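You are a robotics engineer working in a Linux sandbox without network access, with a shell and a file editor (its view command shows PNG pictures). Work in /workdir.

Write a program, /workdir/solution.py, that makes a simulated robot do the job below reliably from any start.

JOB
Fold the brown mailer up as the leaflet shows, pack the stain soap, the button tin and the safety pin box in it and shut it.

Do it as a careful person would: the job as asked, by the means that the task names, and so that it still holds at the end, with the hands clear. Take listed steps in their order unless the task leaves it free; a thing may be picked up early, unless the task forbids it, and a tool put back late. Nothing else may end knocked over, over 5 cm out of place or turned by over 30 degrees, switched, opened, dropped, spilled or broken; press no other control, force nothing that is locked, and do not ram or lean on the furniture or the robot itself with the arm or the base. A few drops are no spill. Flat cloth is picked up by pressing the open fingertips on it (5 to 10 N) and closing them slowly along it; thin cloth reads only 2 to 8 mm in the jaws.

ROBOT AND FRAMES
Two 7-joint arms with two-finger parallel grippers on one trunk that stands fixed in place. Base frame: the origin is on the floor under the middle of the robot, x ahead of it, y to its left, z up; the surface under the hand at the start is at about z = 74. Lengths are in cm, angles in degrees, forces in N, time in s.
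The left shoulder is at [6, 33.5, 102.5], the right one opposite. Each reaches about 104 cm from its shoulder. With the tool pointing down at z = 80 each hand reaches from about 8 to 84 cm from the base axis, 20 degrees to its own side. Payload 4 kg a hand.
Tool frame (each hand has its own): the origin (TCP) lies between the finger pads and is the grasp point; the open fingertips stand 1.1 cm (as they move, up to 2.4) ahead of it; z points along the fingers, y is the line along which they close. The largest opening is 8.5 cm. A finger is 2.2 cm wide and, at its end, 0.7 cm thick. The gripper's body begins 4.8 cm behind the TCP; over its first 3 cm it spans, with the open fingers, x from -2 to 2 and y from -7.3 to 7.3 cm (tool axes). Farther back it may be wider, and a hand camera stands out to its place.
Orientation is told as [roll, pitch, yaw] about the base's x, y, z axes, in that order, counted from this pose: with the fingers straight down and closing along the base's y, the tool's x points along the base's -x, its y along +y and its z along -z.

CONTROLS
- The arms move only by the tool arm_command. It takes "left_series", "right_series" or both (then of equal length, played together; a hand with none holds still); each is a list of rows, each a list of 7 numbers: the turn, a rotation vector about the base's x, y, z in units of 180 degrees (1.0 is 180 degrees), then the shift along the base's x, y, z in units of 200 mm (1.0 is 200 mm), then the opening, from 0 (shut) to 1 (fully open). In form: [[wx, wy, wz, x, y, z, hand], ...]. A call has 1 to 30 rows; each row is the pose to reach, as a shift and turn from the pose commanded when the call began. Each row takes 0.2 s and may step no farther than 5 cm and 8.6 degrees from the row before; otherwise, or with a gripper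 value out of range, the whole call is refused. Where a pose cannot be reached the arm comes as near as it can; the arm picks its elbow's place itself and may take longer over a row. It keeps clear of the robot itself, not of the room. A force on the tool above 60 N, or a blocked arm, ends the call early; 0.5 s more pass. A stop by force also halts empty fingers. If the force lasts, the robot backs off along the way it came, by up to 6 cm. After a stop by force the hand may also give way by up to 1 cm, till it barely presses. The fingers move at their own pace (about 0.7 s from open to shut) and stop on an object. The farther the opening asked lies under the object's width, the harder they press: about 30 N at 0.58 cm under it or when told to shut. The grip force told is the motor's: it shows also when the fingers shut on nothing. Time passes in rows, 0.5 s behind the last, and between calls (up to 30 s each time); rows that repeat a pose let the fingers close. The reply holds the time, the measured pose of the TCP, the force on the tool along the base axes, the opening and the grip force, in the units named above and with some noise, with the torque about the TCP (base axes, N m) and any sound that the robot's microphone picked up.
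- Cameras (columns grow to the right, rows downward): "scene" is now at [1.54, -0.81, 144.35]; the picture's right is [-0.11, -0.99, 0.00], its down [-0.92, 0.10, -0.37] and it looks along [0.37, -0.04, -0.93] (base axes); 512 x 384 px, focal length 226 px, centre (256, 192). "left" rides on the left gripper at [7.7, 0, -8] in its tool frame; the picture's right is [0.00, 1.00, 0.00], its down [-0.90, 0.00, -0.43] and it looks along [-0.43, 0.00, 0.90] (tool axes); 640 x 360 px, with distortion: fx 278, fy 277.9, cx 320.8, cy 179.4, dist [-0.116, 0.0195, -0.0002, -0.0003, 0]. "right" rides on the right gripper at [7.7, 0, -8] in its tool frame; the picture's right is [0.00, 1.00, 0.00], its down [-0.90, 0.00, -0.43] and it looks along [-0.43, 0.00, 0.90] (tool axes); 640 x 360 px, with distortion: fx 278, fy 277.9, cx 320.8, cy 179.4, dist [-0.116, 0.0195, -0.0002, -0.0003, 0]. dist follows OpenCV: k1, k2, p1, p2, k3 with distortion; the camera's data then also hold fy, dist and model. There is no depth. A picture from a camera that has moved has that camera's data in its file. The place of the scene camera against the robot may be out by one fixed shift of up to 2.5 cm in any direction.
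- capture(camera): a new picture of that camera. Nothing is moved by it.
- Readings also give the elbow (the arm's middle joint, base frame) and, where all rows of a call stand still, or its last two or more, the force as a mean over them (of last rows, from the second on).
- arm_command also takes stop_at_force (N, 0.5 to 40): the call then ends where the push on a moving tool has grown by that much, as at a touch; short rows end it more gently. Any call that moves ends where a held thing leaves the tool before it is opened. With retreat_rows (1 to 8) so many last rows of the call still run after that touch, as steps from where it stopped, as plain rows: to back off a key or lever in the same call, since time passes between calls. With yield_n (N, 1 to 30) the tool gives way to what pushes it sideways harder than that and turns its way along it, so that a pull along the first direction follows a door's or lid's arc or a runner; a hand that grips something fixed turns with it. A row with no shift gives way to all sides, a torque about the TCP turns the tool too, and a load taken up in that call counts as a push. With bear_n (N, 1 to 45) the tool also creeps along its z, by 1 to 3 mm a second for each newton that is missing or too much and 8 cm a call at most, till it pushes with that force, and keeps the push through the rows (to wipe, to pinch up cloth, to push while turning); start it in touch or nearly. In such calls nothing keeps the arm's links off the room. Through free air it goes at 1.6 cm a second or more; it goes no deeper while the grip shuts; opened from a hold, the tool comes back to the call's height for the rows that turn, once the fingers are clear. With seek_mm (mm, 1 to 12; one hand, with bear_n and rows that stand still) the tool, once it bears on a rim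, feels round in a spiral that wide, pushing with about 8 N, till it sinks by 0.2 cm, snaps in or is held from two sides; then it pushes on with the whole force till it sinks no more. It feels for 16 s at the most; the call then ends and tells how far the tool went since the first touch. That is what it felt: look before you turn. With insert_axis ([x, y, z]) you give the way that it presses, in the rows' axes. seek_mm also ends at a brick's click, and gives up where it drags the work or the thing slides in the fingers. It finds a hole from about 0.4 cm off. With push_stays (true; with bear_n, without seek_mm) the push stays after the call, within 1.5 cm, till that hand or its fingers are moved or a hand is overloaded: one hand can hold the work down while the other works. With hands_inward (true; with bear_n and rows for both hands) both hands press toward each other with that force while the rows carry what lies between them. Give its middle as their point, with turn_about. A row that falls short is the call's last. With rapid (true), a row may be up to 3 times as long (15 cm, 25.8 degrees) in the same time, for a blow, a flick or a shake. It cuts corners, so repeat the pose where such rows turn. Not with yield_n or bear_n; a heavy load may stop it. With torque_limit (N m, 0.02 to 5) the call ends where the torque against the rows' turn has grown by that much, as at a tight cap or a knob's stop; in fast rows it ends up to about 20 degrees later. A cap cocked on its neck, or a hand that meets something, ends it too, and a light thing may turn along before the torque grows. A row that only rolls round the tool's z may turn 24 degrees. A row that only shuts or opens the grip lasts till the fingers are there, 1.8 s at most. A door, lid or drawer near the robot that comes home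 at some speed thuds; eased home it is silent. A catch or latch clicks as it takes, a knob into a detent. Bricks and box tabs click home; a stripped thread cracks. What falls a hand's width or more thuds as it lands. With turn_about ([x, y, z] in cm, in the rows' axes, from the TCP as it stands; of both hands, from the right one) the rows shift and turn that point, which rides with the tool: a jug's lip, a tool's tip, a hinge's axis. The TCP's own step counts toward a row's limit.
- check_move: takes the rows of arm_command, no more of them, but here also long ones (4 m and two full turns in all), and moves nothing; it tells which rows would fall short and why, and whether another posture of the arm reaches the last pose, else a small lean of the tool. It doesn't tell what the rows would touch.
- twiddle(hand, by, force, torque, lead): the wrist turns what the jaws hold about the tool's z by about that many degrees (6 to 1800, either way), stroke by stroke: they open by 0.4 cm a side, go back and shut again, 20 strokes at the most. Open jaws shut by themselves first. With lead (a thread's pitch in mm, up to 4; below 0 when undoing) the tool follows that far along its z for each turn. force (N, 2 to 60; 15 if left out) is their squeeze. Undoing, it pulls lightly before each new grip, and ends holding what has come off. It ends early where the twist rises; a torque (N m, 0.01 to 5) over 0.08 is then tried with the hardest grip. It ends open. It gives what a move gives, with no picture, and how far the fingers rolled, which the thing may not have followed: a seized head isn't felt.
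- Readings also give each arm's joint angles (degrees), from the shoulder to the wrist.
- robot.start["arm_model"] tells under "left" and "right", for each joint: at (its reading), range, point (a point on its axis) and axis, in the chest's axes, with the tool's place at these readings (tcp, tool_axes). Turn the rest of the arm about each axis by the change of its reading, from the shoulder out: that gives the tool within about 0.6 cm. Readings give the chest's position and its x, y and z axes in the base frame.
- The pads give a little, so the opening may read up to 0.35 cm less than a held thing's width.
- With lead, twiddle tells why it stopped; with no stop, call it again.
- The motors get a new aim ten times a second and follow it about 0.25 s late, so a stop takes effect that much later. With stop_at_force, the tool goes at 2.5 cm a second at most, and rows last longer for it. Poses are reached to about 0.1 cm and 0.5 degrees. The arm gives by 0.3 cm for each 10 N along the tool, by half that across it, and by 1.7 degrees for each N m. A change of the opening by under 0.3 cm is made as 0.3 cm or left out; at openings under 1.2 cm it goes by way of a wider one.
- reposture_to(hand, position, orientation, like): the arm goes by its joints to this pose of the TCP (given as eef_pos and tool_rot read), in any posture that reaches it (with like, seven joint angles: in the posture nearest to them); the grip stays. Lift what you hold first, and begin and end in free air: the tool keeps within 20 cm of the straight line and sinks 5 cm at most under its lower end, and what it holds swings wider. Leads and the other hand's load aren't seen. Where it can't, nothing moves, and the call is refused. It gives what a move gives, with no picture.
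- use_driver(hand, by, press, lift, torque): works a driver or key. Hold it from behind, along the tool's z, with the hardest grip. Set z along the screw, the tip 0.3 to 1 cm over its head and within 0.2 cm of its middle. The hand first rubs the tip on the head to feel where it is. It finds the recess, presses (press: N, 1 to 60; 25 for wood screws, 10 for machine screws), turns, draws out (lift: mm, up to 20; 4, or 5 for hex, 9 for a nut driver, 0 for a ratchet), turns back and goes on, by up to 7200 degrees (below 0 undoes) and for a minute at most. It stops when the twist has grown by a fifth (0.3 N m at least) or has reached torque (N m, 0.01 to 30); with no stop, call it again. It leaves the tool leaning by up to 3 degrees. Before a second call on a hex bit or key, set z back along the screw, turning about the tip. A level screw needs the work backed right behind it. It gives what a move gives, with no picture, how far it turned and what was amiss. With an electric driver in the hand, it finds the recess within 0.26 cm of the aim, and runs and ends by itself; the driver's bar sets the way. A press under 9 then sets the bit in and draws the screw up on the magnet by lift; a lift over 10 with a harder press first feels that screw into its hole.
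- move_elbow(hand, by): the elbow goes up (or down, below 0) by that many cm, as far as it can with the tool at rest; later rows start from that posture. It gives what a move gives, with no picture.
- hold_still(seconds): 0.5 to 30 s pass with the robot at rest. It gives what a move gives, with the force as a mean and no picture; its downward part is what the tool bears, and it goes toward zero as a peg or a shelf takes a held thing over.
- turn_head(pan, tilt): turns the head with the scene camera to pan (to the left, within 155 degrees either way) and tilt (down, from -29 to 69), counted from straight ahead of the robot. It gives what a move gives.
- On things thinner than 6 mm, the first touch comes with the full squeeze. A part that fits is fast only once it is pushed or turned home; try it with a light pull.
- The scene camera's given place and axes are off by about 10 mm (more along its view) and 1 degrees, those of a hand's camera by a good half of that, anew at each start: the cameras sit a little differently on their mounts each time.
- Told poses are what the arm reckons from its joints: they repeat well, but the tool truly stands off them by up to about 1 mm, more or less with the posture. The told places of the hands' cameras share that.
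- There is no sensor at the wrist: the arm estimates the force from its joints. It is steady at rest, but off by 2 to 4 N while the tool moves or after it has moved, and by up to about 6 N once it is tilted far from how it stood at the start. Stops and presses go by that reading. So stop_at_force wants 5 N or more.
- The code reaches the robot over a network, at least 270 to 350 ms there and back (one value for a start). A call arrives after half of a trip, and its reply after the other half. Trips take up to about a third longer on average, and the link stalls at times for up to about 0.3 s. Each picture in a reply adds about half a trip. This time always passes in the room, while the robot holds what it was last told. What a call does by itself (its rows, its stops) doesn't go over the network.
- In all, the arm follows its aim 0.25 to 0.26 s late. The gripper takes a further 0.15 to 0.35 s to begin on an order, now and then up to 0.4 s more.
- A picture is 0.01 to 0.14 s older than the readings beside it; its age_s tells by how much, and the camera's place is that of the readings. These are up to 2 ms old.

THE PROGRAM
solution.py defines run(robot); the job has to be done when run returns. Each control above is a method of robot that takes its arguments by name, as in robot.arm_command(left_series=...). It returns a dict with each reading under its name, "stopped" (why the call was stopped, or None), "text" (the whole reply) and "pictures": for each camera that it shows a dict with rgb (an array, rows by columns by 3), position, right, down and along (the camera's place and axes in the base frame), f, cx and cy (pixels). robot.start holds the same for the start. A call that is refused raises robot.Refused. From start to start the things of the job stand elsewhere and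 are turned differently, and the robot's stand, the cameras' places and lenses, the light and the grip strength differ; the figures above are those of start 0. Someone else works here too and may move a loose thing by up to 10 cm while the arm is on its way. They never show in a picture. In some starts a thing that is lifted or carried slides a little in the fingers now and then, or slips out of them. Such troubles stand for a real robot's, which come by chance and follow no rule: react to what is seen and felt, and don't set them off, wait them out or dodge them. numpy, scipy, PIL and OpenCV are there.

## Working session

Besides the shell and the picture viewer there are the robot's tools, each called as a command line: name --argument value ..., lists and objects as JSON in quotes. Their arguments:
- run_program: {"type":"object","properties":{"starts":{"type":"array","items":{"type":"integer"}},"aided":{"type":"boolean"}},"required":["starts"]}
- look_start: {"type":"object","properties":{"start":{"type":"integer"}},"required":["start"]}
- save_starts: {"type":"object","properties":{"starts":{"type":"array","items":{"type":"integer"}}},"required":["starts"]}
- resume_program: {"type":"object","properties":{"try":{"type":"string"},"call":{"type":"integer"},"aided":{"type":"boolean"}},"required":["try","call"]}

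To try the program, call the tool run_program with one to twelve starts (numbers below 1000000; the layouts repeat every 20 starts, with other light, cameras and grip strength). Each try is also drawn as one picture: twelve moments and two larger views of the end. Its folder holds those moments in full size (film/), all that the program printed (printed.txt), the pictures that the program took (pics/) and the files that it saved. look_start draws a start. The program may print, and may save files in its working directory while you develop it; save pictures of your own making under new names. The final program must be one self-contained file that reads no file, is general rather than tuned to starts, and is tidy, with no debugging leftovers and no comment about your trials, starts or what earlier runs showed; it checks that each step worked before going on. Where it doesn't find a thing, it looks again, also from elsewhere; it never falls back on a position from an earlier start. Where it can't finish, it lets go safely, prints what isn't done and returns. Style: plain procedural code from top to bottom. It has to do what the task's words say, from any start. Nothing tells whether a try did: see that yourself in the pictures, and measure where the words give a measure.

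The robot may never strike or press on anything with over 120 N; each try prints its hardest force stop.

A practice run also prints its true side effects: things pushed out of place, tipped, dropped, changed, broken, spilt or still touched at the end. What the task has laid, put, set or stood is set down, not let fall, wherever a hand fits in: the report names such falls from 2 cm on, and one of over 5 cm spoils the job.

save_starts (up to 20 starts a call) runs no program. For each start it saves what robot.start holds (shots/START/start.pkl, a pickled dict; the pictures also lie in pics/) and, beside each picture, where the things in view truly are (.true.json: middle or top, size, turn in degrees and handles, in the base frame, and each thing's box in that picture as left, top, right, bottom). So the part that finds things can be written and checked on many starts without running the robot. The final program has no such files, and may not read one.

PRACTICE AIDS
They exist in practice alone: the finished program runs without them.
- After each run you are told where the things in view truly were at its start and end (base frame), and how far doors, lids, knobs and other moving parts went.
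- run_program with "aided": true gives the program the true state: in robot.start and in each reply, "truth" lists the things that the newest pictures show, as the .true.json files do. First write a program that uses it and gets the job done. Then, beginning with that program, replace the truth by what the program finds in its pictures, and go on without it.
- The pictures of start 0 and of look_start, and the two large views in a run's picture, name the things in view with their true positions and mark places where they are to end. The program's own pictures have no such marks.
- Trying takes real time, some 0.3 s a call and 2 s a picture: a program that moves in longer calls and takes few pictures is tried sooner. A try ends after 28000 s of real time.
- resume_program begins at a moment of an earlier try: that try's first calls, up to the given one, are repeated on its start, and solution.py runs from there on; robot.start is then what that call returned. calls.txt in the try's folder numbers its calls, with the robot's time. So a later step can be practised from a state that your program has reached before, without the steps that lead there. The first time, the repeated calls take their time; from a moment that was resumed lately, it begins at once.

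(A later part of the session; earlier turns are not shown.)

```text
truly, parts that move: brown mailer left back ear turns from 90 (shut) to 0 (open) degrees: 0 at the start, -3.9 to 146.8 on the way, 89.5 at the end; brown mailer left lid wing turns from 90 (shut) to 0 (open) degrees: 0 at the start, 0 to 150.3 on the way, 89.2 at the end; brown mailer left outer wall turns from 90 (shut) to 0 (open) degrees: -0 at the start, -0.1 to 90.4 on the way, 89.6 at the end; brown mailer left wall top turns from 90 (shut) to 0 (open) degrees: 0 at the start, 0 to 99.2 on the way, 88.5 at the end; brown mailer back wall turns from 90 (shut) to 0 (open) degrees: -0 at the start, -0 to 136.6 on the way, 91.1 at the end; brown mailer left inner wall turns from 90 (shut) to 0 (open) degrees: 0 at the start, 0 to 109.5 on the way, 90.8 at the end; brown mailer lid turns from 90 (shut) to 0 (open) degrees: -0 at the start, -37.8 to 90.3 on the way, 90.3 at the end; brown mailer right lid wing turns from 90 (shut) to 0 (open) degrees: 0 at the start, -28.1 to 147.2 on the way, 89 at the end
end @457 t=1247

start 66: the program ran to its end; ended at 1390 s after 496 calls; force stops 0; side effects: none; picture: runs/088_start66/film.png
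truly, at the start (base frame, cm): brown mailer middle [44.3, 23.7, 74.2], turned -120.0 degrees; stain soap middle [42.0, -6.6, 75.8], turned 100.0 degrees; brown mailer inside top [44.6, 23.5, 74.3], turned -120.0 degrees; button tin middle [50.9, -5.6, 75.8], turned 96.0 degrees; safety pin box middle [33.5, -7.5, 75.8], turned 91.0 degrees; brown mailer left outer wall middle [50.5, 34.5, 74.2], turned to -0.0 degrees (shut 90.0, open 0.0); brown mailer left front ear middle [42.5, 38.0, 74.2], turned to -0.0 degrees (shut 90.0, open 0.0); brown mailer front wall middle [36.7, 28.1, 74.2], turned to 0.0 degrees (shut 90.0, open 0.0); brown mailer left wall top middle [52.3, 37.5, 74.2], turned to 0.0 degrees (shut 90.0, open 0.0); brown mailer left back ear middle [57.5, 29.3, 74.2], turned to -0.0 degrees (shut 90.0, open 0.0); brown mailer back wall middle [51.9, 19.3, 74.2], turned to -0.0 degrees (shut 90.0, open 0.0); brown mailer left inner wall middle [54.0, 40.5, 74.2], turned to 0.0 degrees (shut 90.0, open 0.0); goods board middle [42.0, -6.6, 74.5], turned 96.0 degrees; brown mailer right inner wall middle [34.5, 6.9, 74.2], turned to 0.0 degrees (shut 90.0, open 0.0); brown mailer right front ear middle [31.0, 18.1, 74.2], turned to -0.0 degrees (shut 90.0, open 0.0); brown mailer right outer wall middle [38.0, 12.9, 74.2], turned to 0.0 degrees (shut 90.0, open 0.0)
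truly, at the end (base frame, cm): brown mailer left wall top middle [42.8, 25.4, 80.5], turned to 90.3 degrees (shut 90.0, open 0.0); brown mailer right wall top middle [42.5, 7.4, 80.5], turned to 83.7 degrees (shut 90.0, open 0.0); goods board middle [41.8, -6.2, 74.4], turned 98.0 degrees; brown mailer left outer wall middle [42.8, 25.8, 77.3], turned to 89.6 degrees (shut 90.0, open 0.0); brown mailer left lid wing middle [42.9, 24.6, 78.0], turned to 90.3 degrees (shut 90.0, open 0.0); brown mailer right outer wall middle [42.5, 7.1, 77.3], turned to 89.6 degrees (shut 90.0, open 0.0); brown mailer right lid wing middle [42.6, 8.2, 78.0], turned to 89.0 degrees (shut 90.0, open 0.0); brown mailer right inner wall middle [42.5, 7.8, 77.4], turned to 95.6 degrees (shut 90.0, open 0.0); brown mailer lid middle [42.7, 16.4, 80.3], turned to 90.0 degrees (shut 90.0, open 0.0); brown mailer back wall middle [48.3, 16.3, 77.3], turned to 91.2 degrees (shut 90.0, open 0.0); brown mailer tuck flap middle [37.3, 16.5, 77.4], turned to 89.6 degrees (shut 90.0, open 0.0); brown mailer front wall middle [37.0, 16.5, 77.3], turned to 89.2 degrees (shut 90.0, open 0.0); mailer leaflet middle [67.5, 64.0, 88.3], turned -90.0 degrees; orange t-shirt middle [42.1, 77.6, 77.7], its own corners (two of the hem, then the upper outer ends) [[42.5, 69.7, 74.6], [41.7, 76.9, 74.6], [51.9, 82.5, 74.6], [34.4, 72.1, 74.6]], the middle of its top edge [44.4, 86.0, 75.0], 20% lying open; dryer basket middle [43.0, 77.3, 78.5], turned 0.0 degrees
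truly, parts that move: brown mailer left outer wall turns from 90 (shut) to 0 (open) degrees: -0 at the start, -0.1 to 90.4 on the way, 89.6 at the end; brown mailer left front ear turns from 90 (shut) to 0 (open) degrees: -0 at the start, -2 to 147.5 on the way, 89.5 at the end; brown mailer front wall turns from 90 (shut) to 0 (open) degrees: 0 at the start, 0 to 135.4 on the way, 89.2 at the end; brown mailer left wall top turns from 90 (shut) to 0 (open) degrees: 0 at the start, 0 to 99.3 on the way, 90.3 at the end; brown mailer left back ear turns from 90 (shut) to 0 (open) degrees: -0 at the start, -2.8 to 148.3 on the way, 89.5 at the end; brown mailer back wall turns from 90 (shut) to 0 (open) degrees: -0 at the start, -0 to 136 on the way, 91.2 at the end; brown mailer left inner wall turns from 90 (shut) to 0 (open) degrees: 0 at the start, 0 to 109.7 on the way, 89.1 at the end; brown mailer right inner wall turns from 90 (shut) to 0 (open) degrees: 0 at the start, 0 to 110 on the way, 95.6 at the end
packing the stain soap: stopped in row 13 (right hand): the held thing left the tool; the commanded pose is now the measured one
end @496 t=1389

start 67: the program ran to its end; ended at 1241 s after 451 calls; force stops 0; side effects: none; picture: runs/088_start67/film.png
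truly, at the start (base frame, cm): brown mailer middle [38.9, 4.3, 74.1], turned -113.0 degrees; stain soap middle [40.6, -32.3, 75.7], turned 13.0 degrees; brown mailer inside top [39.2, 4.1, 74.3], turned -113.0 degrees; button tin middle [42.0, -41.2, 75.7], turned 9.0 degrees; safety pin box middle [39.3, -23.9, 75.7], turned 4.0 degrees; brown mailer left back ear middle [51.3, 11.5, 74.1], turned to 0.0 degrees (shut 90.0, open 0.0); brown mailer left lid wing middle [59.0, 7.3, 74.1], turned to 0.0 degrees (shut 90.0, open 0.0); brown mailer back wall middle [47.0, 0.9, 74.1], turned to -0.0 degrees (shut 90.0, open 0.0); brown mailer lid middle [55.0, -2.4, 74.1], turned to -0.0 degrees (shut 90.0, open 0.0); brown mailer left outer wall middle [43.6, 15.8, 74.1], turned to -0.0 degrees (shut 90.0, open 0.0); brown mailer left wall top middle [45.0, 19.0, 74.1], turned to 0.0 degrees (shut 90.0, open 0.0); brown mailer tuck flap middle [62.6, -5.6, 74.1], turned to -0.0 degrees (shut 90.0, open 0.0); brown mailer left inner wall middle [46.3, 22.2, 74.1], turned to 0.0 degrees (shut 90.0, open 0.0); brown mailer right lid wing middle [51.0, -12.2, 74.1], turned to 0.0 degrees (shut 90.0, open 0.0); brown mailer right back ear middle [42.4, -9.7, 74.1], turned to 0.0 degrees (shut 90.0, open 0.0); brown mailer left front ear middle [35.3, 18.2, 74.1], turned to -0.0 degrees (shut 90.0, open 0.0)
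truly, at the end (base frame, cm): brown mailer left wall top middle [42.6, 17.6, 80.5], turned to 89.0 degrees (shut 90.0, open 0.0); brown mailer right wall top middle [43.8, -0.4, 80.5], turned to 85.3 degrees (shut 90.0, open 0.0); brown mailer left outer wall middle [42.6, 18.0, 77.3], turned to 89.6 degrees (shut 90.0, open 0.0); brown mailer left lid wing middle [42.7, 16.8, 78.0], turned to 89.8 degrees (shut 90.0, open 0.0); brown mailer right outer wall middle [43.8, -0.7, 77.3], turned to 89.6 degrees (shut 90.0, open 0.0); brown mailer right lid wing middle [43.8, 0.4, 78.0], turned to 89.0 degrees (shut 90.0, open 0.0); brown mailer left inner wall middle [42.6, 17.2, 77.4], turned to 90.4 degrees (shut 90.0, open 0.0); brown mailer right inner wall middle [43.8, 0.0, 77.4], turned to 94.0 degrees (shut 90.0, open 0.0); brown mailer lid middle [43.2, 8.6, 80.3], turned to 90.2 degrees (shut 90.0, open 0.0); goods board middle [40.6, -32.3, 74.4], turned 9.0 degrees; brown mailer tuck flap middle [37.8, 8.3, 77.4], turned to 89.4 degrees (shut 90.0, open 0.0); brown mailer back wall middle [48.8, 9.0, 77.3], turned to 91.2 degrees (shut 90.0, open 0.0); brown mailer front wall middle [37.5, 8.2, 77.3], turned to 89.2 degrees (shut 90.0, open 0.0); mailer leaflet middle [67.5, 44.0, 88.3], turned -90.0 degrees; orange t-shirt middle [42.1, 57.6, 77.7], its own corners (two of the hem, then the upper outer ends) [[42.5, 49.7, 74.6], [41.7, 56.9, 74.6], [51.9, 62.5, 74.6], [34.4, 52.1, 74.6]], the middle of its top edge [44.4, 66.0, 75.0], 20% lying open; dryer basket middle [43.0, 57.3, 78.5], turned 0.0 degrees
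truly, parts that move: brown mailer left back ear turns from 90 (shut) to 0 (open) degrees: 0 at the start, -2 to 145.5 on the way, 89.5 at the end; brown mailer left lid wing turns from 90 (shut) to 0 (open) degrees: 0 at the start, 0 to 152.1 on the way, 89.8 at the end; brown mailer back wall turns from 90 (shut) to 0 (open) degrees: -0 at the start, -0 to 135.5 on the way, 91.2 at the end; brown mailer lid turns from 90 (shut) to 0 (open) degrees: -0 at the start, -36.8 to 90.3 on the way, 90.2 at the end; brown mailer left outer wall turns from 90 (shut) to 0 (open) degrees: -0 at the start, -0.1 to 90.4 on the way, 89.6 at the end; brown mailer left wall top turns from 90 (shut) to 0 (open) degrees: 0 at the start, 0 to 99.4 on the way, 89 at the end; brown mailer tuck flap turns from 90 (shut) to 0 (open) degrees: -0 at the start, -0 to 141.4 on the way, 89.4 at the end; brown mailer left inner wall turns from 90 (shut) to 0 (open) degrees: 0 at the start, 0 to 109.7 on the way, 90.4 at the end
end @451 t=1240

start 68: the program ran to its end; ended at 1252 s after 454 calls; force stops 0; side effects: none; picture: runs/088_start68/film.png
truly, at the start (base frame, cm): brown mailer middle [34.5, 20.9, 74.1], turned -91.0 degrees; stain soap middle [46.8, -16.3, 75.7], turned 23.0 degrees; brown mailer inside top [34.9, 20.8, 74.3], turned -91.0 degrees; button tin middle [49.7, -24.8, 75.7], turned 19.0 degrees; safety pin box middle [44.0, -8.2, 75.7], turned 14.0 degrees; goods board middle [46.8, -16.3, 74.4], turned 19.0 degrees; brown mailer left lid wing middle [52.1, 31.1, 74.1], turned to 0.0 degrees (shut 90.0, open 0.0); brown mailer back wall middle [43.3, 20.7, 74.1], turned to -0.0 degrees (shut 90.0, open 0.0); brown mailer lid middle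 [51.9, 20.6, 74.1], turned to -0.0 degrees (shut 90.0, open 0.0); brown mailer left back ear middle [43.3, 32.2, 74.1], turned to 0.0 degrees (shut 90.0, open 0.0); brown mailer tuck flap middle [60.2, 20.4, 74.1], turned to -0.0 degrees (shut 90.0, open 0.0); brown mailer left outer wall middle [34.7, 33.4, 74.1], turned to -0.0 degrees (shut 90.0, open 0.0); brown mailer right lid wing middle [51.8, 10.0, 74.1], turned to 0.0 degrees (shut 90.0, open 0.0); brown mailer left wall top middle [34.7, 36.8, 74.1], turned to 0.0 degrees (shut 90.0, open 0.0); brown mailer right back ear middle [42.9, 9.2, 74.1], turned to 0.0 degrees (shut 90.0, open 0.0); brown mailer left inner wall middle [34.8, 40.3, 74.1], turned to 0.0 degrees (shut 90.0, open 0.0)
truly, at the end (base frame, cm): brown mailer right wall top middle [43.0, 4.5, 80.5], turned to 85.8 degrees (shut 90.0, open 0.0); brown mailer left wall top middle [42.9, 22.5, 80.5], turned to 89.8 degrees (shut 90.0, open 0.0); brown mailer right outer wall middle [43.0, 4.2, 77.3], turned to 89.6 degrees (shut 90.0, open 0.0); brown mailer left outer wall middle [42.9, 22.9, 77.3], turned to 89.6 degrees (shut 90.0, open 0.0); brown mailer right lid wing middle [43.1, 5.3, 78.0], turned to 89.0 degrees (shut 90.0, open 0.0); brown mailer left lid wing middle [43.0, 21.7, 78.0], turned to 89.1 degrees (shut 90.0, open 0.0); brown mailer right inner wall middle [43.0, 4.9, 77.4], turned to 93.5 degrees (shut 90.0, open 0.0); brown mailer left inner wall middle [42.9, 22.1, 77.4], turned to 89.5 degrees (shut 90.0, open 0.0); goods board middle [46.8, -16.3, 74.4], turned 19.0 degrees; brown mailer lid middle [43.0, 13.5, 80.3], turned to 90.7 degrees (shut 90.0, open 0.0); brown mailer tuck flap middle [37.6, 13.5, 77.3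], turned to 89.0 degrees (shut 90.0, open 0.0); brown mailer back wall middle [48.5, 13.6, 77.3], turned to 91.0 degrees (shut 90.0, open 0.0); brown mailer front wall middle [37.3, 13.5, 77.3], turned to 89.3 degrees (shut 90.0, open 0.0); mailer leaflet middle [67.5, 59.0, 88.3], turned -90.0 degrees; orange t-shirt middle [42.1, 72.6, 77.7], its own corners (two of the hem, then the upper outer ends) [[42.6, 64.7, 74.6], [41.7, 71.9, 74.6], [51.9, 77.5, 74.6], [34.4, 67.1, 74.6]], the middle of its top edge [44.4, 81.0, 75.0], 20% lying open; dryer basket middle [43.0, 72.3, 78.5], turned 0.0 degrees
truly, parts that move: brown mailer left lid wing turns from 90 (shut) to 0 (open) degrees: 0 at the start, 0 to 150 on the way, 89.1 at the end; brown mailer back wall turns from 90 (shut) to 0 (open) degrees: -0 at the start, -0 to 135.7 on the way, 91 at the end; brown mailer lid turns from 90 (shut) to 0 (open) degrees: -0 at the start, -36.8 to 90.7 on the way, 90.7 at the end; brown mailer left back ear turns from 90 (shut) to 0 (open) degrees: 0 at the start, -2.4 to 143.5 on the way, 89.5 at the end; brown mailer tuck flap turns from 90 (shut) to 0 (open) degrees: -0 at the start, -0 to 141.2 on the way, 89 at the end; brown mailer left outer wall turns from 90 (shut) to 0 (open) degrees: -0 at the start, -0.1 to 90.4 on the way, 89.6 at the end; brown mailer right lid wing turns from 90 (shut) to 0 (open) degrees: 0 at the start, -30 to 148.2 on the way, 89 at the end; brown mailer left wall top turns from 90 (shut) to 0 (open) degrees: 0 at the start, 0 to 99.4 on the way, 89.8 at the end
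end @454 t=1251

start 78: the program ran to its end; ended at 1259 s after 450 calls; force stops 0; side effects: none; picture: runs/088_start78/film.png
truly, at the start (base frame, cm): brown mailer middle [39.8, 20.8, 74.1], turned -112.0 degrees; stain soap middle [45.0, -23.5, 75.7], turned -14.0 degrees; brown mailer inside top [40.2, 20.7, 74.3], turned -112.0 degrees; button tin middle [42.2, -32.1, 75.7], turned -18.0 degrees; safety pin box middle [47.6, -15.4, 75.7], turned -23.0 degrees; brown mailer lid middle [56.0, 14.3, 74.1], turned to -0.0 degrees (shut 90.0, open 0.0); brown mailer back wall middle [48.0, 17.5, 74.1], turned to -0.0 degrees (shut 90.0, open 0.0); brown mailer right lid wing middle [52.1, 4.5, 74.1], turned to 0.0 degrees (shut 90.0, open 0.0); brown mailer right back ear middle [43.6, 6.9, 74.1], turned to 0.0 degrees (shut 90.0, open 0.0); brown mailer tuck flap middle [63.7, 11.2, 74.1], turned to -0.0 degrees (shut 90.0, open 0.0); goods board middle [45.0, -23.5, 74.4], turned -18.0 degrees; brown mailer left lid wing middle [60.0, 24.1, 74.1], turned to 0.0 degrees (shut 90.0, open 0.0); brown mailer left back ear middle [52.2, 28.3, 74.1], turned to 0.0 degrees (shut 90.0, open 0.0); brown mailer right outer wall middle [35.2, 9.2, 74.1], turned to -0.0 degrees (shut 90.0, open 0.0); brown mailer left outer wall middle [44.5, 32.4, 74.1], turned to -0.0 degrees (shut 90.0, open 0.0); brown mailer right wall top middle [33.9, 6.0, 74.1], turned to 0.0 degrees (shut 90.0, open 0.0)
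truly, at the end (base frame, cm): brown mailer right wall top middle [39.8, 0.8, 80.5], turned to 85.8 degrees (shut 90.0, open 0.0); brown mailer left wall top middle [39.7, 18.9, 80.5], turned to 89.9 degrees (shut 90.0, open 0.0); brown mailer right outer wall middle [39.8, 0.5, 77.3], turned to 89.6 degrees (shut 90.0, open 0.0); brown mailer right lid wing middle [39.8, 1.6, 78.0], turned to 89.0 degrees (shut 90.0, open 0.0); brown mailer left outer wall middle [39.7, 19.2, 77.3], turned to 89.6 degrees (shut 90.0, open 0.0); brown mailer left lid wing middle [39.7, 18.1, 78.0], turned to 89.0 degrees (shut 90.0, open 0.0); brown mailer right inner wall middle [39.8, 1.2, 77.4], turned to 93.5 degrees (shut 90.0, open 0.0); brown mailer left inner wall middle [39.7, 18.5, 77.4], turned to 89.5 degrees (shut 90.0, open 0.0); goods board middle [45.0, -23.5, 74.4], turned -18.0 degrees; brown mailer lid middle [39.8, 9.9, 80.3], turned to 90.1 degrees (shut 90.0, open 0.0); brown mailer back wall middle [45.3, 9.9, 77.3], turned to 91.2 degrees (shut 90.0, open 0.0); brown mailer tuck flap middle [34.3, 9.8, 77.4], turned to 89.5 degrees (shut 90.0, open 0.0); brown mailer front wall middle [34.0, 9.8, 77.3], turned to 89.2 degrees (shut 90.0, open 0.0); mailer leaflet middle [62.5, 54.0, 88.3], turned -90.0 degrees; orange t-shirt middle [37.1, 67.6, 77.7], its own corners (two of the hem, then the upper outer ends) [[37.5, 59.7, 74.6], [36.7, 66.9, 74.6], [46.9, 72.5, 74.6], [29.4, 62.1, 74.6]], the middle of its top edge [39.4, 76.0, 75.0], 20% lying open; dryer basket middle [38.0, 67.3, 78.5], turned 0.0 degrees
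truly, parts that move: brown mailer lid turns from 90 (shut) to 0 (open) degrees: -0 at the start, -35.8 to 90.2 on the way, 90.1 at the end; brown mailer back wall turns from 90 (shut) to 0 (open) degrees: -0 at the start, -0 to 135 on the way, 91.2 at the end; brown mailer right lid wing turns from 90 (shut) to 0 (open) degrees: 0 at the start, -30.7 to 148.9 on the way, 89 at the end; brown mailer right back ear turns from 90 (shut) to 0 (open) degrees: 0 at the start, -1.3 to 146 on the way, 89.5 at the end; brown mailer tuck flap turns from 90 (shut) to 0 (open) degrees: -0 at the start, -0 to 142 on the way, 89.5 at the end; brown mailer left lid wing turns from 90 (shut) to 0 (open) degrees: 0 at the start, 0 to 149.5 on the way, 89 at the end; brown mailer left back ear turns from 90 (shut) to 0 (open) degrees: 0 at the start, -1.3 to 146.1 on the way, 89.5 at the end; brown mailer right outer wall turns from 90 (shut) to 0 (open) degrees: -0 at the start, -0.1 to 90.4 on the way, 89.6 at the end
end @450 t=1258

start 79: the program ran to its end; ended at 1355 s after 498 calls; force stops 0; side effects: none; picture: runs/088_start79/film.png
truly, at the start (base frame, cm): brown mailer middle [30.4, 16.8, 74.1], turned -97.0 degrees; stain soap middle [39.7, -19.0, 75.7], turned 82.0 degrees; brown mailer inside top [30.8, 16.7, 74.3], turned -97.0 degrees; button tin middle [48.5, -20.9, 75.7], turned 78.0 degrees; brown mailer left lid wing middle [49.0, 25.2, 74.1], turned to 0.0 degrees (shut 90.0, open 0.0); brown mailer lid middle [47.8, 14.7, 74.1], turned to -0.0 degrees (shut 90.0, open 0.0); brown mailer tuck flap middle [56.0, 13.8, 74.1], turned to -0.0 degrees (shut 90.0, open 0.0); brown mailer left back ear middle [40.4, 27.2, 74.1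], turned to 0.0 degrees (shut 90.0, open 0.0); brown mailer back wall middle [39.2, 15.7, 74.1], turned to -0.0 degrees (shut 90.0, open 0.0); brown mailer right lid wing middle [46.6, 4.3, 74.1], turned to 0.0 degrees (shut 90.0, open 0.0); goods board middle [39.7, -19.0, 74.4], turned 78.0 degrees; brown mailer left outer wall middle [31.9, 29.2, 74.1], turned to -0.0 degrees (shut 90.0, open 0.0); brown mailer right back ear middle [37.7, 4.3, 74.1], turned to 0.0 degrees (shut 90.0, open 0.0); brown mailer left wall top middle [32.3, 32.6, 74.1], turned to 0.0 degrees (shut 90.0, open 0.0); brown mailer left inner wall middle [32.7, 36.0, 74.1], turned to 0.0 degrees (shut 90.0, open 0.0); brown mailer right outer wall middle [29.0, 4.4, 74.1], turned to -0.0 degrees (shut 90.0, open 0.0)
truly, at the end (base frame, cm): brown mailer right wall top middle [39.7, 0.9, 80.5], turned to 87.5 degrees (shut 90.0, open 0.0); brown mailer left wall top middle [39.6, 18.9, 80.5], turned to 89.9 degrees (shut 90.0, open 0.0); brown mailer right outer wall middle [39.7, 0.6, 77.3], turned to 89.6 degrees (shut 90.0, open 0.0); goods board middle [39.7, -19.0, 74.4], turned 78.0 degrees; brown mailer left outer wall middle [39.6, 19.3, 77.3], turned to 89.6 degrees (shut 90.0, open 0.0); brown mailer right lid wing middle [39.8, 1.7, 77.9], turned to 89.1 degrees (shut 90.0, open 0.0); brown mailer left lid wing middle [39.7, 18.1, 77.9], turned to 89.2 degrees (shut 90.0, open 0.0); brown mailer right inner wall middle [39.7, 1.3, 77.4], turned to 91.8 degrees (shut 90.0, open 0.0); brown mailer left inner wall middle [39.6, 18.5, 77.4], turned to 89.5 degrees (shut 90.0, open 0.0); brown mailer lid middle [39.7, 9.9, 80.2], turned to 91.3 degrees (shut 90.0, open 0.0); brown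 mailer front wall middle [33.9, 9.9, 77.3], turned to 89.3 degrees (shut 90.0, open 0.0); brown mailer back wall middle [45.2, 9.9, 77.3], turned to 91.1 degrees (shut 90.0, open 0.0); mailer leaflet middle [62.5, 54.0, 88.3], turned -90.0 degrees; orange t-shirt middle [37.1, 67.6, 77.7], its own corners (two of the hem, then the upper outer ends) [[37.5, 59.7, 74.6], [36.7, 66.9, 74.6], [46.9, 72.5, 74.6], [29.4, 62.1, 74.6]], the middle of its top edge [39.4, 76.0, 75.0], 20% lying open; dryer basket middle [38.0, 67.3, 78.5], turned 0.0 degrees
truly, parts that move: brown mailer left lid wing turns from 90 (shut) to 0 (open) degrees: 0 at the start, 0 to 151.9 on the way, 89.2 at the end; brown mailer lid turns from 90 (shut) to 0 (open) degrees: -0 at the start, -37.2 to 91.3 on the way, 91.3 at the end; brown mailer tuck flap turns from 90 (shut) to 0 (open) degrees: -0 at the start, -0 to 141.4 on the way, 88.3 at the end; brown mailer left back ear turns from 90 (shut) to 0 (open) degrees: 0 at the start, -2.4 to 148 on the way, 89.5 at the end; brown mailer back wall turns from 90 (shut) to 0 (open) degrees: -0 at the start, -0 to 135.7 on the way, 91.1 at the end; brown mailer right lid wing turns from 90 (shut) to 0 (open) degrees: 0 at the start, -29.3 to 141.9 on the way, 89.1 at the end; brown mailer left outer wall turns from 90 (shut) to 0 (open) degrees: -0 at the start, -0.1 to 90.4 on the way, 89.6 at the end; brown mailer right back ear turns from 90 (shut) to 0 (open) degrees: 0 at the start, -2.4 to 143.3 on the way, 89.5 at the end
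packing the stain soap: stopped in row 23 (right hand): the held thing left the tool; the commanded pose is now the measured one
packing the button tin: the mailer is not to be seen
end @498 t=1354

start 64: the program ran to its end; ended at 1262 s after 460 calls; force stops 0; side effects: none; picture: runs/088_start64/film.png
truly, at the start (base frame, cm): brown mailer middle [40.2, 17.8, 74.1], turned -91.0 degrees; stain soap middle [49.2, -19.0, 75.7], turned -93.0 degrees; brown mailer inside top [40.6, 17.8, 74.3], turned -91.0 degrees; button tin middle [40.3, -17.9, 75.7], turned -97.0 degrees; safety pin box middle [57.6, -19.9, 75.7], turned -102.0 degrees; brown mailer back wall middle [49.0, 17.6, 74.1], turned to -0.0 degrees (shut 90.0, open 0.0); goods board middle [49.2, -19.0, 74.4], turned -97.0 degrees; brown mailer lid middle [57.6, 17.4, 74.1], turned to -0.0 degrees (shut 90.0, open 0.0); brown mailer left back ear middle [49.2, 29.1, 74.1], turned to 0.0 degrees (shut 90.0, open 0.0); brown mailer left lid wing middle [57.9, 27.9, 74.1], turned to 0.0 degrees (shut 90.0, open 0.0); brown mailer right back ear middle [48.6, 6.1, 74.1], turned to 0.0 degrees (shut 90.0, open 0.0); brown mailer right lid wing middle [57.4, 6.8, 74.1], turned to 0.0 degrees (shut 90.0, open 0.0); brown mailer left outer wall middle [40.5, 30.3, 74.1], turned to -0.0 degrees (shut 90.0, open 0.0); brown mailer tuck flap middle [65.9, 17.1, 74.1], turned to -0.0 degrees (shut 90.0, open 0.0); brown mailer left wall top middle [40.6, 33.8, 74.1], turned to 0.0 degrees (shut 90.0, open 0.0); brown mailer right outer wall middle [39.9, 5.3, 74.1], turned to -0.0 degrees (shut 90.0, open 0.0)
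truly, at the end (base frame, cm): brown mailer right wall top middle [38.8, 0.7, 80.5], turned to 87.8 degrees (shut 90.0, open 0.0); brown mailer left wall top middle [38.9, 18.8, 80.5], turned to 89.7 degrees (shut 90.0, open 0.0); brown mailer right outer wall middle [38.8, 0.4, 77.3], turned to 89.6 degrees (shut 90.0, open 0.0); brown mailer right lid wing middle [38.9, 1.5, 78.0], turned to 89.0 degrees (shut 90.0, open 0.0); brown mailer left outer wall middle [38.9, 19.1, 77.3], turned to 89.6 degrees (shut 90.0, open 0.0); brown mailer left lid wing middle [39.0, 17.9, 78.0], turned to 91.9 degrees (shut 90.0, open 0.0); brown mailer right inner wall middle [38.8, 1.1, 77.4], turned to 91.6 degrees (shut 90.0, open 0.0); brown mailer left inner wall middle [38.9, 18.4, 77.4], turned to 89.7 degrees (shut 90.0, open 0.0); goods board middle [49.2, -19.0, 74.4], turned -97.0 degrees; brown mailer lid middle [38.9, 9.8, 80.3], turned to 90.6 degrees (shut 90.0, open 0.0); brown mailer back wall middle [44.4, 9.7, 77.3], turned to 91.0 degrees (shut 90.0, open 0.0); brown mailer front wall middle [33.1, 9.8, 77.3], turned to 89.3 degrees (shut 90.0, open 0.0); mailer leaflet middle [62.5, 54.0, 88.3], turned -90.0 degrees; dryer basket middle [38.0, 67.3, 78.5], turned 0.0 degrees
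truly, parts that move: brown mailer back wall turns from 90 (shut) to 0 (open) degrees: -0 at the start, -0 to 136 on the way, 91 at the end; brown mailer lid turns from 90 (shut) to 0 (open) degrees: -0 at the start, -37.6 to 90.6 on the way, 90.6 at the end; brown mailer left back ear turns from 90 (shut) to 0 (open) degrees: 0 at the start, -2.9 to 148 on the way, 89.5 at the end; brown mailer left lid wing turns from 90 (shut) to 0 (open) degrees: 0 at the start, 0 to 154.9 on the way, 91.9 at the end; brown mailer right back ear turns from 90 (shut) to 0 (open) degrees: 0 at the start, -2.9 to 144.1 on the way, 89.5 at the end; brown mailer right lid wing turns from 90 (shut) to 0 (open) degrees: 0 at the start, -30.2 to 146.3 on the way, 89 at the end; brown mailer left outer wall turns from 90 (shut) to 0 (open) degrees: -0 at the start, -0.1 to 90.4 on the way, 89.6 at the end; brown mailer tuck flap turns from 90 (shut) to 0 (open) degrees: -0 at the start, -0 to 141.5 on the way, 89 at the end
end @460 t=1261

start 71: the program ran to its end; ended at 1330 s after 475 calls; force stops 0; side effects: none; picture: runs/088_start71/film.png
truly, at the start (base frame, cm): brown mailer middle [46.3, 18.6, 74.1], turned -64.0 degrees; stain soap middle [52.4, -13.7, 75.7], turned -68.0 degrees; brown mailer inside top [46.7, 18.7, 74.3], turned -64.0 degrees; button tin middle [43.8, -16.4, 75.7], turned -72.0 degrees; safety pin box middle [60.4, -11.0, 75.7], turned -77.0 degrees; brown mailer back wall middle [54.2, 22.5, 74.1], turned to -0.0 degrees (shut 90.0, open 0.0); brown mailer right back ear middle [59.2, 12.1, 74.1], turned to 0.0 degrees (shut 90.0, open 0.0); brown mailer right outer wall middle [51.8, 7.3, 74.1], turned to -0.0 degrees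 (shut 90.0, open 0.0); brown mailer front wall middle [38.4, 14.7, 74.1], turned to 0.0 degrees (shut 90.0, open 0.0); brown mailer lid middle [62.0, 26.3, 74.1], turned to -0.0 degrees (shut 90.0, open 0.0); brown mailer left back ear middle [49.0, 32.7, 74.1], turned to 0.0 degrees (shut 90.0, open 0.0); brown mailer left outer wall middle [40.8, 29.8, 74.1], turned to -0.0 degrees (shut 90.0, open 0.0); brown mailer right wall top middle [53.4, 4.2, 74.1], turned to 0.0 degrees (shut 90.0, open 0.0); brown mailer right lid wing middle [66.6, 16.8, 74.1], turned to 0.0 degrees (shut 90.0, open 0.0); brown mailer right front ear middle [43.6, 4.4, 74.1], turned to -0.0 degrees (shut 90.0, open 0.0); goods board middle [52.4, -13.7, 74.4], turned -72.0 degrees
truly, at the end (base frame, cm): brown mailer right wall top middle [42.9, 1.0, 80.5], turned to 86.0 degrees (shut 90.0, open 0.0); brown mailer left wall top middle [43.0, 19.0, 80.5], turned to 88.9 degrees (shut 90.0, open 0.0); brown mailer right outer wall middle [42.9, 0.7, 77.3], turned to 89.6 degrees (shut 90.0, open 0.0); brown mailer left outer wall middle [43.0, 19.4, 77.3], turned to 89.6 degrees (shut 90.0, open 0.0); brown mailer right lid wing middle [43.0, 1.8, 77.9], turned to 89.1 degrees (shut 90.0, open 0.0); brown mailer left lid wing middle [43.1, 18.2, 77.9], turned to 89.3 degrees (shut 90.0, open 0.0); brown mailer right inner wall middle [42.9, 1.4, 77.4], turned to 93.3 degrees (shut 90.0, open 0.0); brown mailer left inner wall middle [43.0, 18.7, 77.4], turned to 90.4 degrees (shut 90.0, open 0.0); goods board middle [52.4, -13.7, 74.4], turned -72.0 degrees; brown mailer lid middle [43.0, 10.0, 80.2], turned to 91.1 degrees (shut 90.0, open 0.0); brown mailer back wall middle [48.6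, 10.0, 77.3], turned to 91.2 degrees (shut 90.0, open 0.0); brown mailer tuck flap middle [37.6, 10.0, 77.2], turned to 88.5 degrees (shut 90.0, open 0.0); brown mailer front wall middle [37.3, 10.0, 77.3], turned to 89.2 degrees (shut 90.0, open 0.0); mailer leaflet middle [67.5, 59.0, 88.3], turned -90.0 degrees; orange t-shirt middle [42.1, 72.6, 77.7], its own corners (two of the hem, then the upper outer ends) [[42.6, 64.7, 74.6], [41.7, 71.9, 74.6], [51.9, 77.5, 74.6], [34.4, 67.1, 74.6]], the middle of its top edge [44.4, 81.0, 75.0], 20% lying open; dryer basket middle [43.0, 72.3, 78.5], turned 0.0 degrees
truly, parts that move: brown mailer back wall turns from 90 (shut) to 0 (open) degrees: -0 at the start, -0 to 135.1 on the way, 91.2 at the end; brown mailer right back ear turns from 90 (shut) to 0 (open) degrees: 0 at the start, -1.5 to 144.8 on the way, 89.5 at the end; brown mailer right outer wall turns from 90 (shut) to 0 (open) degrees: -0 at the start, -0.1 to 90.4 on the way, 89.6 at the end; brown mailer front wall turns from 90 (shut) to 0 (open) degrees: 0 at the start, 0 to 136 on the way, 89.2 at the end; brown mailer lid turns from 90 (shut) to 0 (open) degrees: -0 at the start, -36.2 to 91.2 on the way, 91.1 at the end; brown mailer left back ear turns from 90 (shut) to 0 (open) degrees: 0 at the start, -1.5 to 146.7 on the way, 89.5 at the end; brown mailer left outer wall turns from 90 (shut) to 0 (open) degrees: -0 at the start, -0.1 to 90.4 on the way, 89.6 at the end; brown mailer right wall top turns from 90 (shut) to 0 (open) degrees: 0 at the start, 0 to 98.6 on the way, 86 at the end
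end @475 t=1329

start 72: the program ran to its end; ended at 1307 s after 478 calls; force stops 0; side effects: none; picture: runs/088_start72/film.png
truly, at the start (base frame, cm): brown mailer middle [34.3, 19.8, 74.1], turned -83.0 degrees; stain soap middle [47.8, -19.1, 75.7], turned 65.0 degrees; brown mailer inside top [34.7, 19.8, 74.3], turned -83.0 degrees; button tin middle [55.7, -23.4, 75.7], turned 61.0 degrees; safety pin box middle [40.4, -15.1, 75.7], turned 56.0 degrees; goods board middle [47.8, -19.1, 74.4], turned 61.0 degrees; brown mailer back wall middle [43.0, 20.9, 74.1], turned to -0.0 degrees (shut 90.0, open 0.0); brown mailer right back ear middle [44.3, 9.4, 74.1], turned to 0.0 degrees (shut 90.0, open 0.0); brown mailer lid middle [51.6, 21.9, 74.1], turned to -0.0 degrees (shut 90.0, open 0.0); brown mailer right lid wing middle [52.9, 11.5, 74.1], turned to 0.0 degrees (shut 90.0, open 0.0); brown mailer right outer wall middle [35.8, 7.4, 74.1], turned to -0.0 degrees (shut 90.0, open 0.0); brown mailer right inner wall middle [36.7, 0.5, 74.1], turned to 0.0 degrees (shut 90.0, open 0.0); brown mailer right wall top middle [36.2, 3.9, 74.1], turned to 0.0 degrees (shut 90.0, open 0.0); brown mailer left back ear middle [41.5, 32.3, 74.1], turned to 0.0 degrees (shut 90.0, open 0.0); brown mailer front wall middle [25.6, 18.7, 74.1], turned to -0.0 degrees (shut 90.0, open 0.0); brown mailer left lid wing middle [50.3, 32.4, 74.1], turned to 0.0 degrees (shut 90.0, open 0.0)
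truly, at the end (base frame, cm): brown mailer left wall top middle [42.8, 18.9, 80.5], turned to 89.2 degrees (shut 90.0, open 0.0); brown mailer right wall top middle [42.7, 0.9, 80.5], turned to 85.1 degrees (shut 90.0, open 0.0); brown mailer left outer wall middle [42.8, 19.3, 77.3], turned to 89.6 degrees (shut 90.0, open 0.0); brown mailer right outer wall middle [42.7, 0.6, 77.3], turned to 89.6 degrees (shut 90.0, open 0.0); brown mailer left lid wing middle [42.9, 18.1, 78.0], turned to 89.4 degrees (shut 90.0, open 0.0); brown mailer right lid wing middle [42.8, 1.7, 78.0], turned to 89.0 degrees (shut 90.0, open 0.0); brown mailer right inner wall middle [42.7, 1.3, 77.4], turned to 94.2 degrees (shut 90.0, open 0.0); goods board middle [47.8, -19.1, 74.4], turned 61.0 degrees; brown mailer lid middle [42.8, 9.9, 80.3], turned to 90.6 degrees (shut 90.0, open 0.0); brown mailer tuck flap middle [37.4, 9.9, 77.3], turned to 89.0 degrees (shut 90.0, open 0.0); brown mailer back wall middle [48.3, 9.9, 77.3], turned to 91.1 degrees (shut 90.0, open 0.0); brown mailer front wall middle [37.1, 9.9, 77.3], turned to 89.3 degrees (shut 90.0, open 0.0); mailer leaflet middle [67.5, 54.0, 88.3], turned -90.0 degrees; orange t-shirt middle [42.1, 67.6, 77.7], its own corners (two of the hem, then the upper outer ends) [[42.5, 59.7, 74.6], [41.7, 66.9, 74.6], [51.9, 72.5, 74.6], [34.4, 62.1, 74.6]], the middle of its top edge [44.4, 76.0, 75.0], 20% lying open; dryer basket middle [43.0, 67.3, 78.5], turned 0.0 degrees
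truly, parts that move: brown mailer back wall turns from 90 (shut) to 0 (open) degrees: -0 at the start, -0 to 135.9 on the way, 91.1 at the end; brown mailer right back ear turns from 90 (shut) to 0 (open) degrees: 0 at the start, -2.7 to 146 on the way, 89.5 at the end; brown mailer lid turns from 90 (shut) to 0 (open) degrees: -0 at the start, -37.3 to 90.7 on the way, 90.6 at the end; brown mailer right lid wing turns from 90 (shut) to 0 (open) degrees: 0 at the start, -30.2 to 149.6 on the way, 89 at the end; brown mailer right outer wall turns from 90 (shut) to 0 (open) degrees: -0 at the start, -0.1 to 90.4 on the way, 89.6 at the end; brown mailer right inner wall turns from 90 (shut) to 0 (open) degrees: 0 at the start, 0 to 108.9 on the way, 94.2 at the end; brown mailer right wall top turns from 90 (shut) to 0 (open) degrees: 0 at the start, 0 to 99.1 on the way, 85.1 at the end; brown mailer left back ear turns from 90 (shut) to 0 (open) degrees: 0 at the start, -2.7 to 146.4 on the way, 89.5 at the end
RETRY bending the left wing @352
end @478 t=1305

start 60: the program ran to its end; ended at 1271 s after 460 calls; force stops 0; side effects: none; picture: runs/088_start60/film.png
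truly, at the start (base frame, cm): brown mailer middle [33.7, 11.9, 74.1], turned -116.0 degrees; stain soap middle [37.2, -19.4, 75.7], turned -80.0 degrees; brown mailer inside top [34.1, 11.7, 74.3], turned -116.0 degrees; button tin middle [28.2, -20.4, 75.7], turned -84.0 degrees; safety pin box middle [45.6, -18.4, 75.7], turned -89.0 degrees; brown mailer left back ear middle [46.5, 18.5, 74.1], turned to 0.0 degrees (shut 90.0, open 0.0); brown mailer left lid wing middle [54.0, 13.8, 74.1], turned to 0.0 degrees (shut 90.0, open 0.0); brown mailer left outer wall middle [39.1, 23.2, 74.1], turned to -0.0 degrees (shut 90.0, open 0.0); brown mailer left wall top middle [40.7, 26.3, 74.1], turned to 0.0 degrees (shut 90.0, open 0.0); brown mailer left inner wall middle [42.1, 29.4, 74.1], turned to 0.0 degrees (shut 90.0, open 0.0); brown mailer back wall middle [41.6, 8.1, 74.1], turned to -0.0 degrees (shut 90.0, open 0.0); brown mailer lid middle [49.4, 4.3, 74.1], turned to -0.0 degrees (shut 90.0, open 0.0); brown mailer tuck flap middle [56.9, 0.7, 74.1], turned to -0.0 degrees (shut 90.0, open 0.0); brown mailer left front ear middle [30.9, 26.0, 74.1], turned to -0.0 degrees (shut 90.0, open 0.0); goods board middle [37.2, -19.4, 74.4], turned -84.0 degrees; brown mailer right lid wing middle [44.9, -5.2, 74.1], turned to 0.0 degrees (shut 90.0, open 0.0)
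truly, at the end (base frame, cm): brown mailer left wall top middle [39.4, 19.0, 80.5], turned to 89.4 degrees (shut 90.0, open 0.0); brown mailer right wall top middle [39.5, 0.9, 80.5], turned to 86.9 degrees (shut 90.0, open 0.0); brown mailer left outer wall middle [39.4, 19.3, 77.3], turned to 89.6 degrees (shut 90.0, open 0.0); brown mailer left lid wing middle [39.4, 18.2, 78.0], turned to 89.5 degrees (shut 90.0, open 0.0); brown mailer right outer wall middle [39.5, 0.6, 77.3], turned to 89.6 degrees (shut 90.0, open 0.0); brown mailer right lid wing middle [39.5, 1.7, 78.0], turned to 89.0 degrees (shut 90.0, open 0.0); brown mailer left inner wall middle [39.4, 18.6, 77.4], turned to 89.9 degrees (shut 90.0, open 0.0); goods board middle [37.2, -19.4, 74.4], turned -84.0 degrees; brown mailer right inner wall middle [39.5, 1.3, 77.4], turned to 92.5 degrees (shut 90.0, open 0.0); brown mailer lid middle [39.5, 9.9, 80.3], turned to 89.9 degrees (shut 90.0, open 0.0); brown mailer tuck flap middle [34.0, 9.9, 77.4], turned to 89.8 degrees (shut 90.0, open 0.0); brown mailer back wall middle [45.0, 10.0, 77.3], turned to 91.2 degrees (shut 90.0, open 0.0); brown mailer front wall middle [33.8, 9.9, 77.3], turned to 89.2 degrees (shut 90.0, open 0.0); mailer leaflet middle [62.3, 53.5, 88.3], turned -90.0 degrees; orange t-shirt middle [37.1, 67.6, 77.7], its own corners (two of the hem, then the upper outer ends) [[37.5, 59.7, 74.6], [36.7, 66.9, 74.6], [46.9, 72.5, 74.6], [29.4, 62.1, 74.6]], the middle of its top edge [39.4, 76.0, 75.0], 20% lying open; dryer basket middle [38.0, 67.3, 78.5], turned 0.0 degrees
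truly, parts that move: brown mailer left back ear turns from 90 (shut) to 0 (open) degrees: 0 at the start, -4.6 to 146.4 on the way, 89.5 at the end; brown mailer left lid wing turns from 90 (shut) to 0 (open) degrees: 0 at the start, 0 to 151.8 on the way, 89.5 at the end; brown mailer left outer wall turns from 90 (shut) to 0 (open) degrees: -0 at the start, -0.1 to 90.4 on the way, 89.6 at the end; brown mailer left wall top turns from 90 (shut) to 0 (open) degrees: 0 at the start, 0 to 99.5 on the way, 89.4 at the end; brown mailer left inner wall turns from 90 (shut) to 0 (open) degrees: 0 at the start, -0.1 to 109.7 on the way, 89.9 at the end; brown mailer back wall turns from 90 (shut) to 0 (open) degrees: -0 at the start, -0 to 137.1 on the way, 91.2 at the end; brown mailer lid turns from 90 (shut) to 0 (open) degrees: -0 at the start, -38.3 to 89.9 on the way, 89.9 at the end; brown mailer tuck flap turns from 90 (shut) to 0 (open) degrees: -0 at the start, -0 to 141.8 on the way, 89.8 at the end
end @460 t=1269
```

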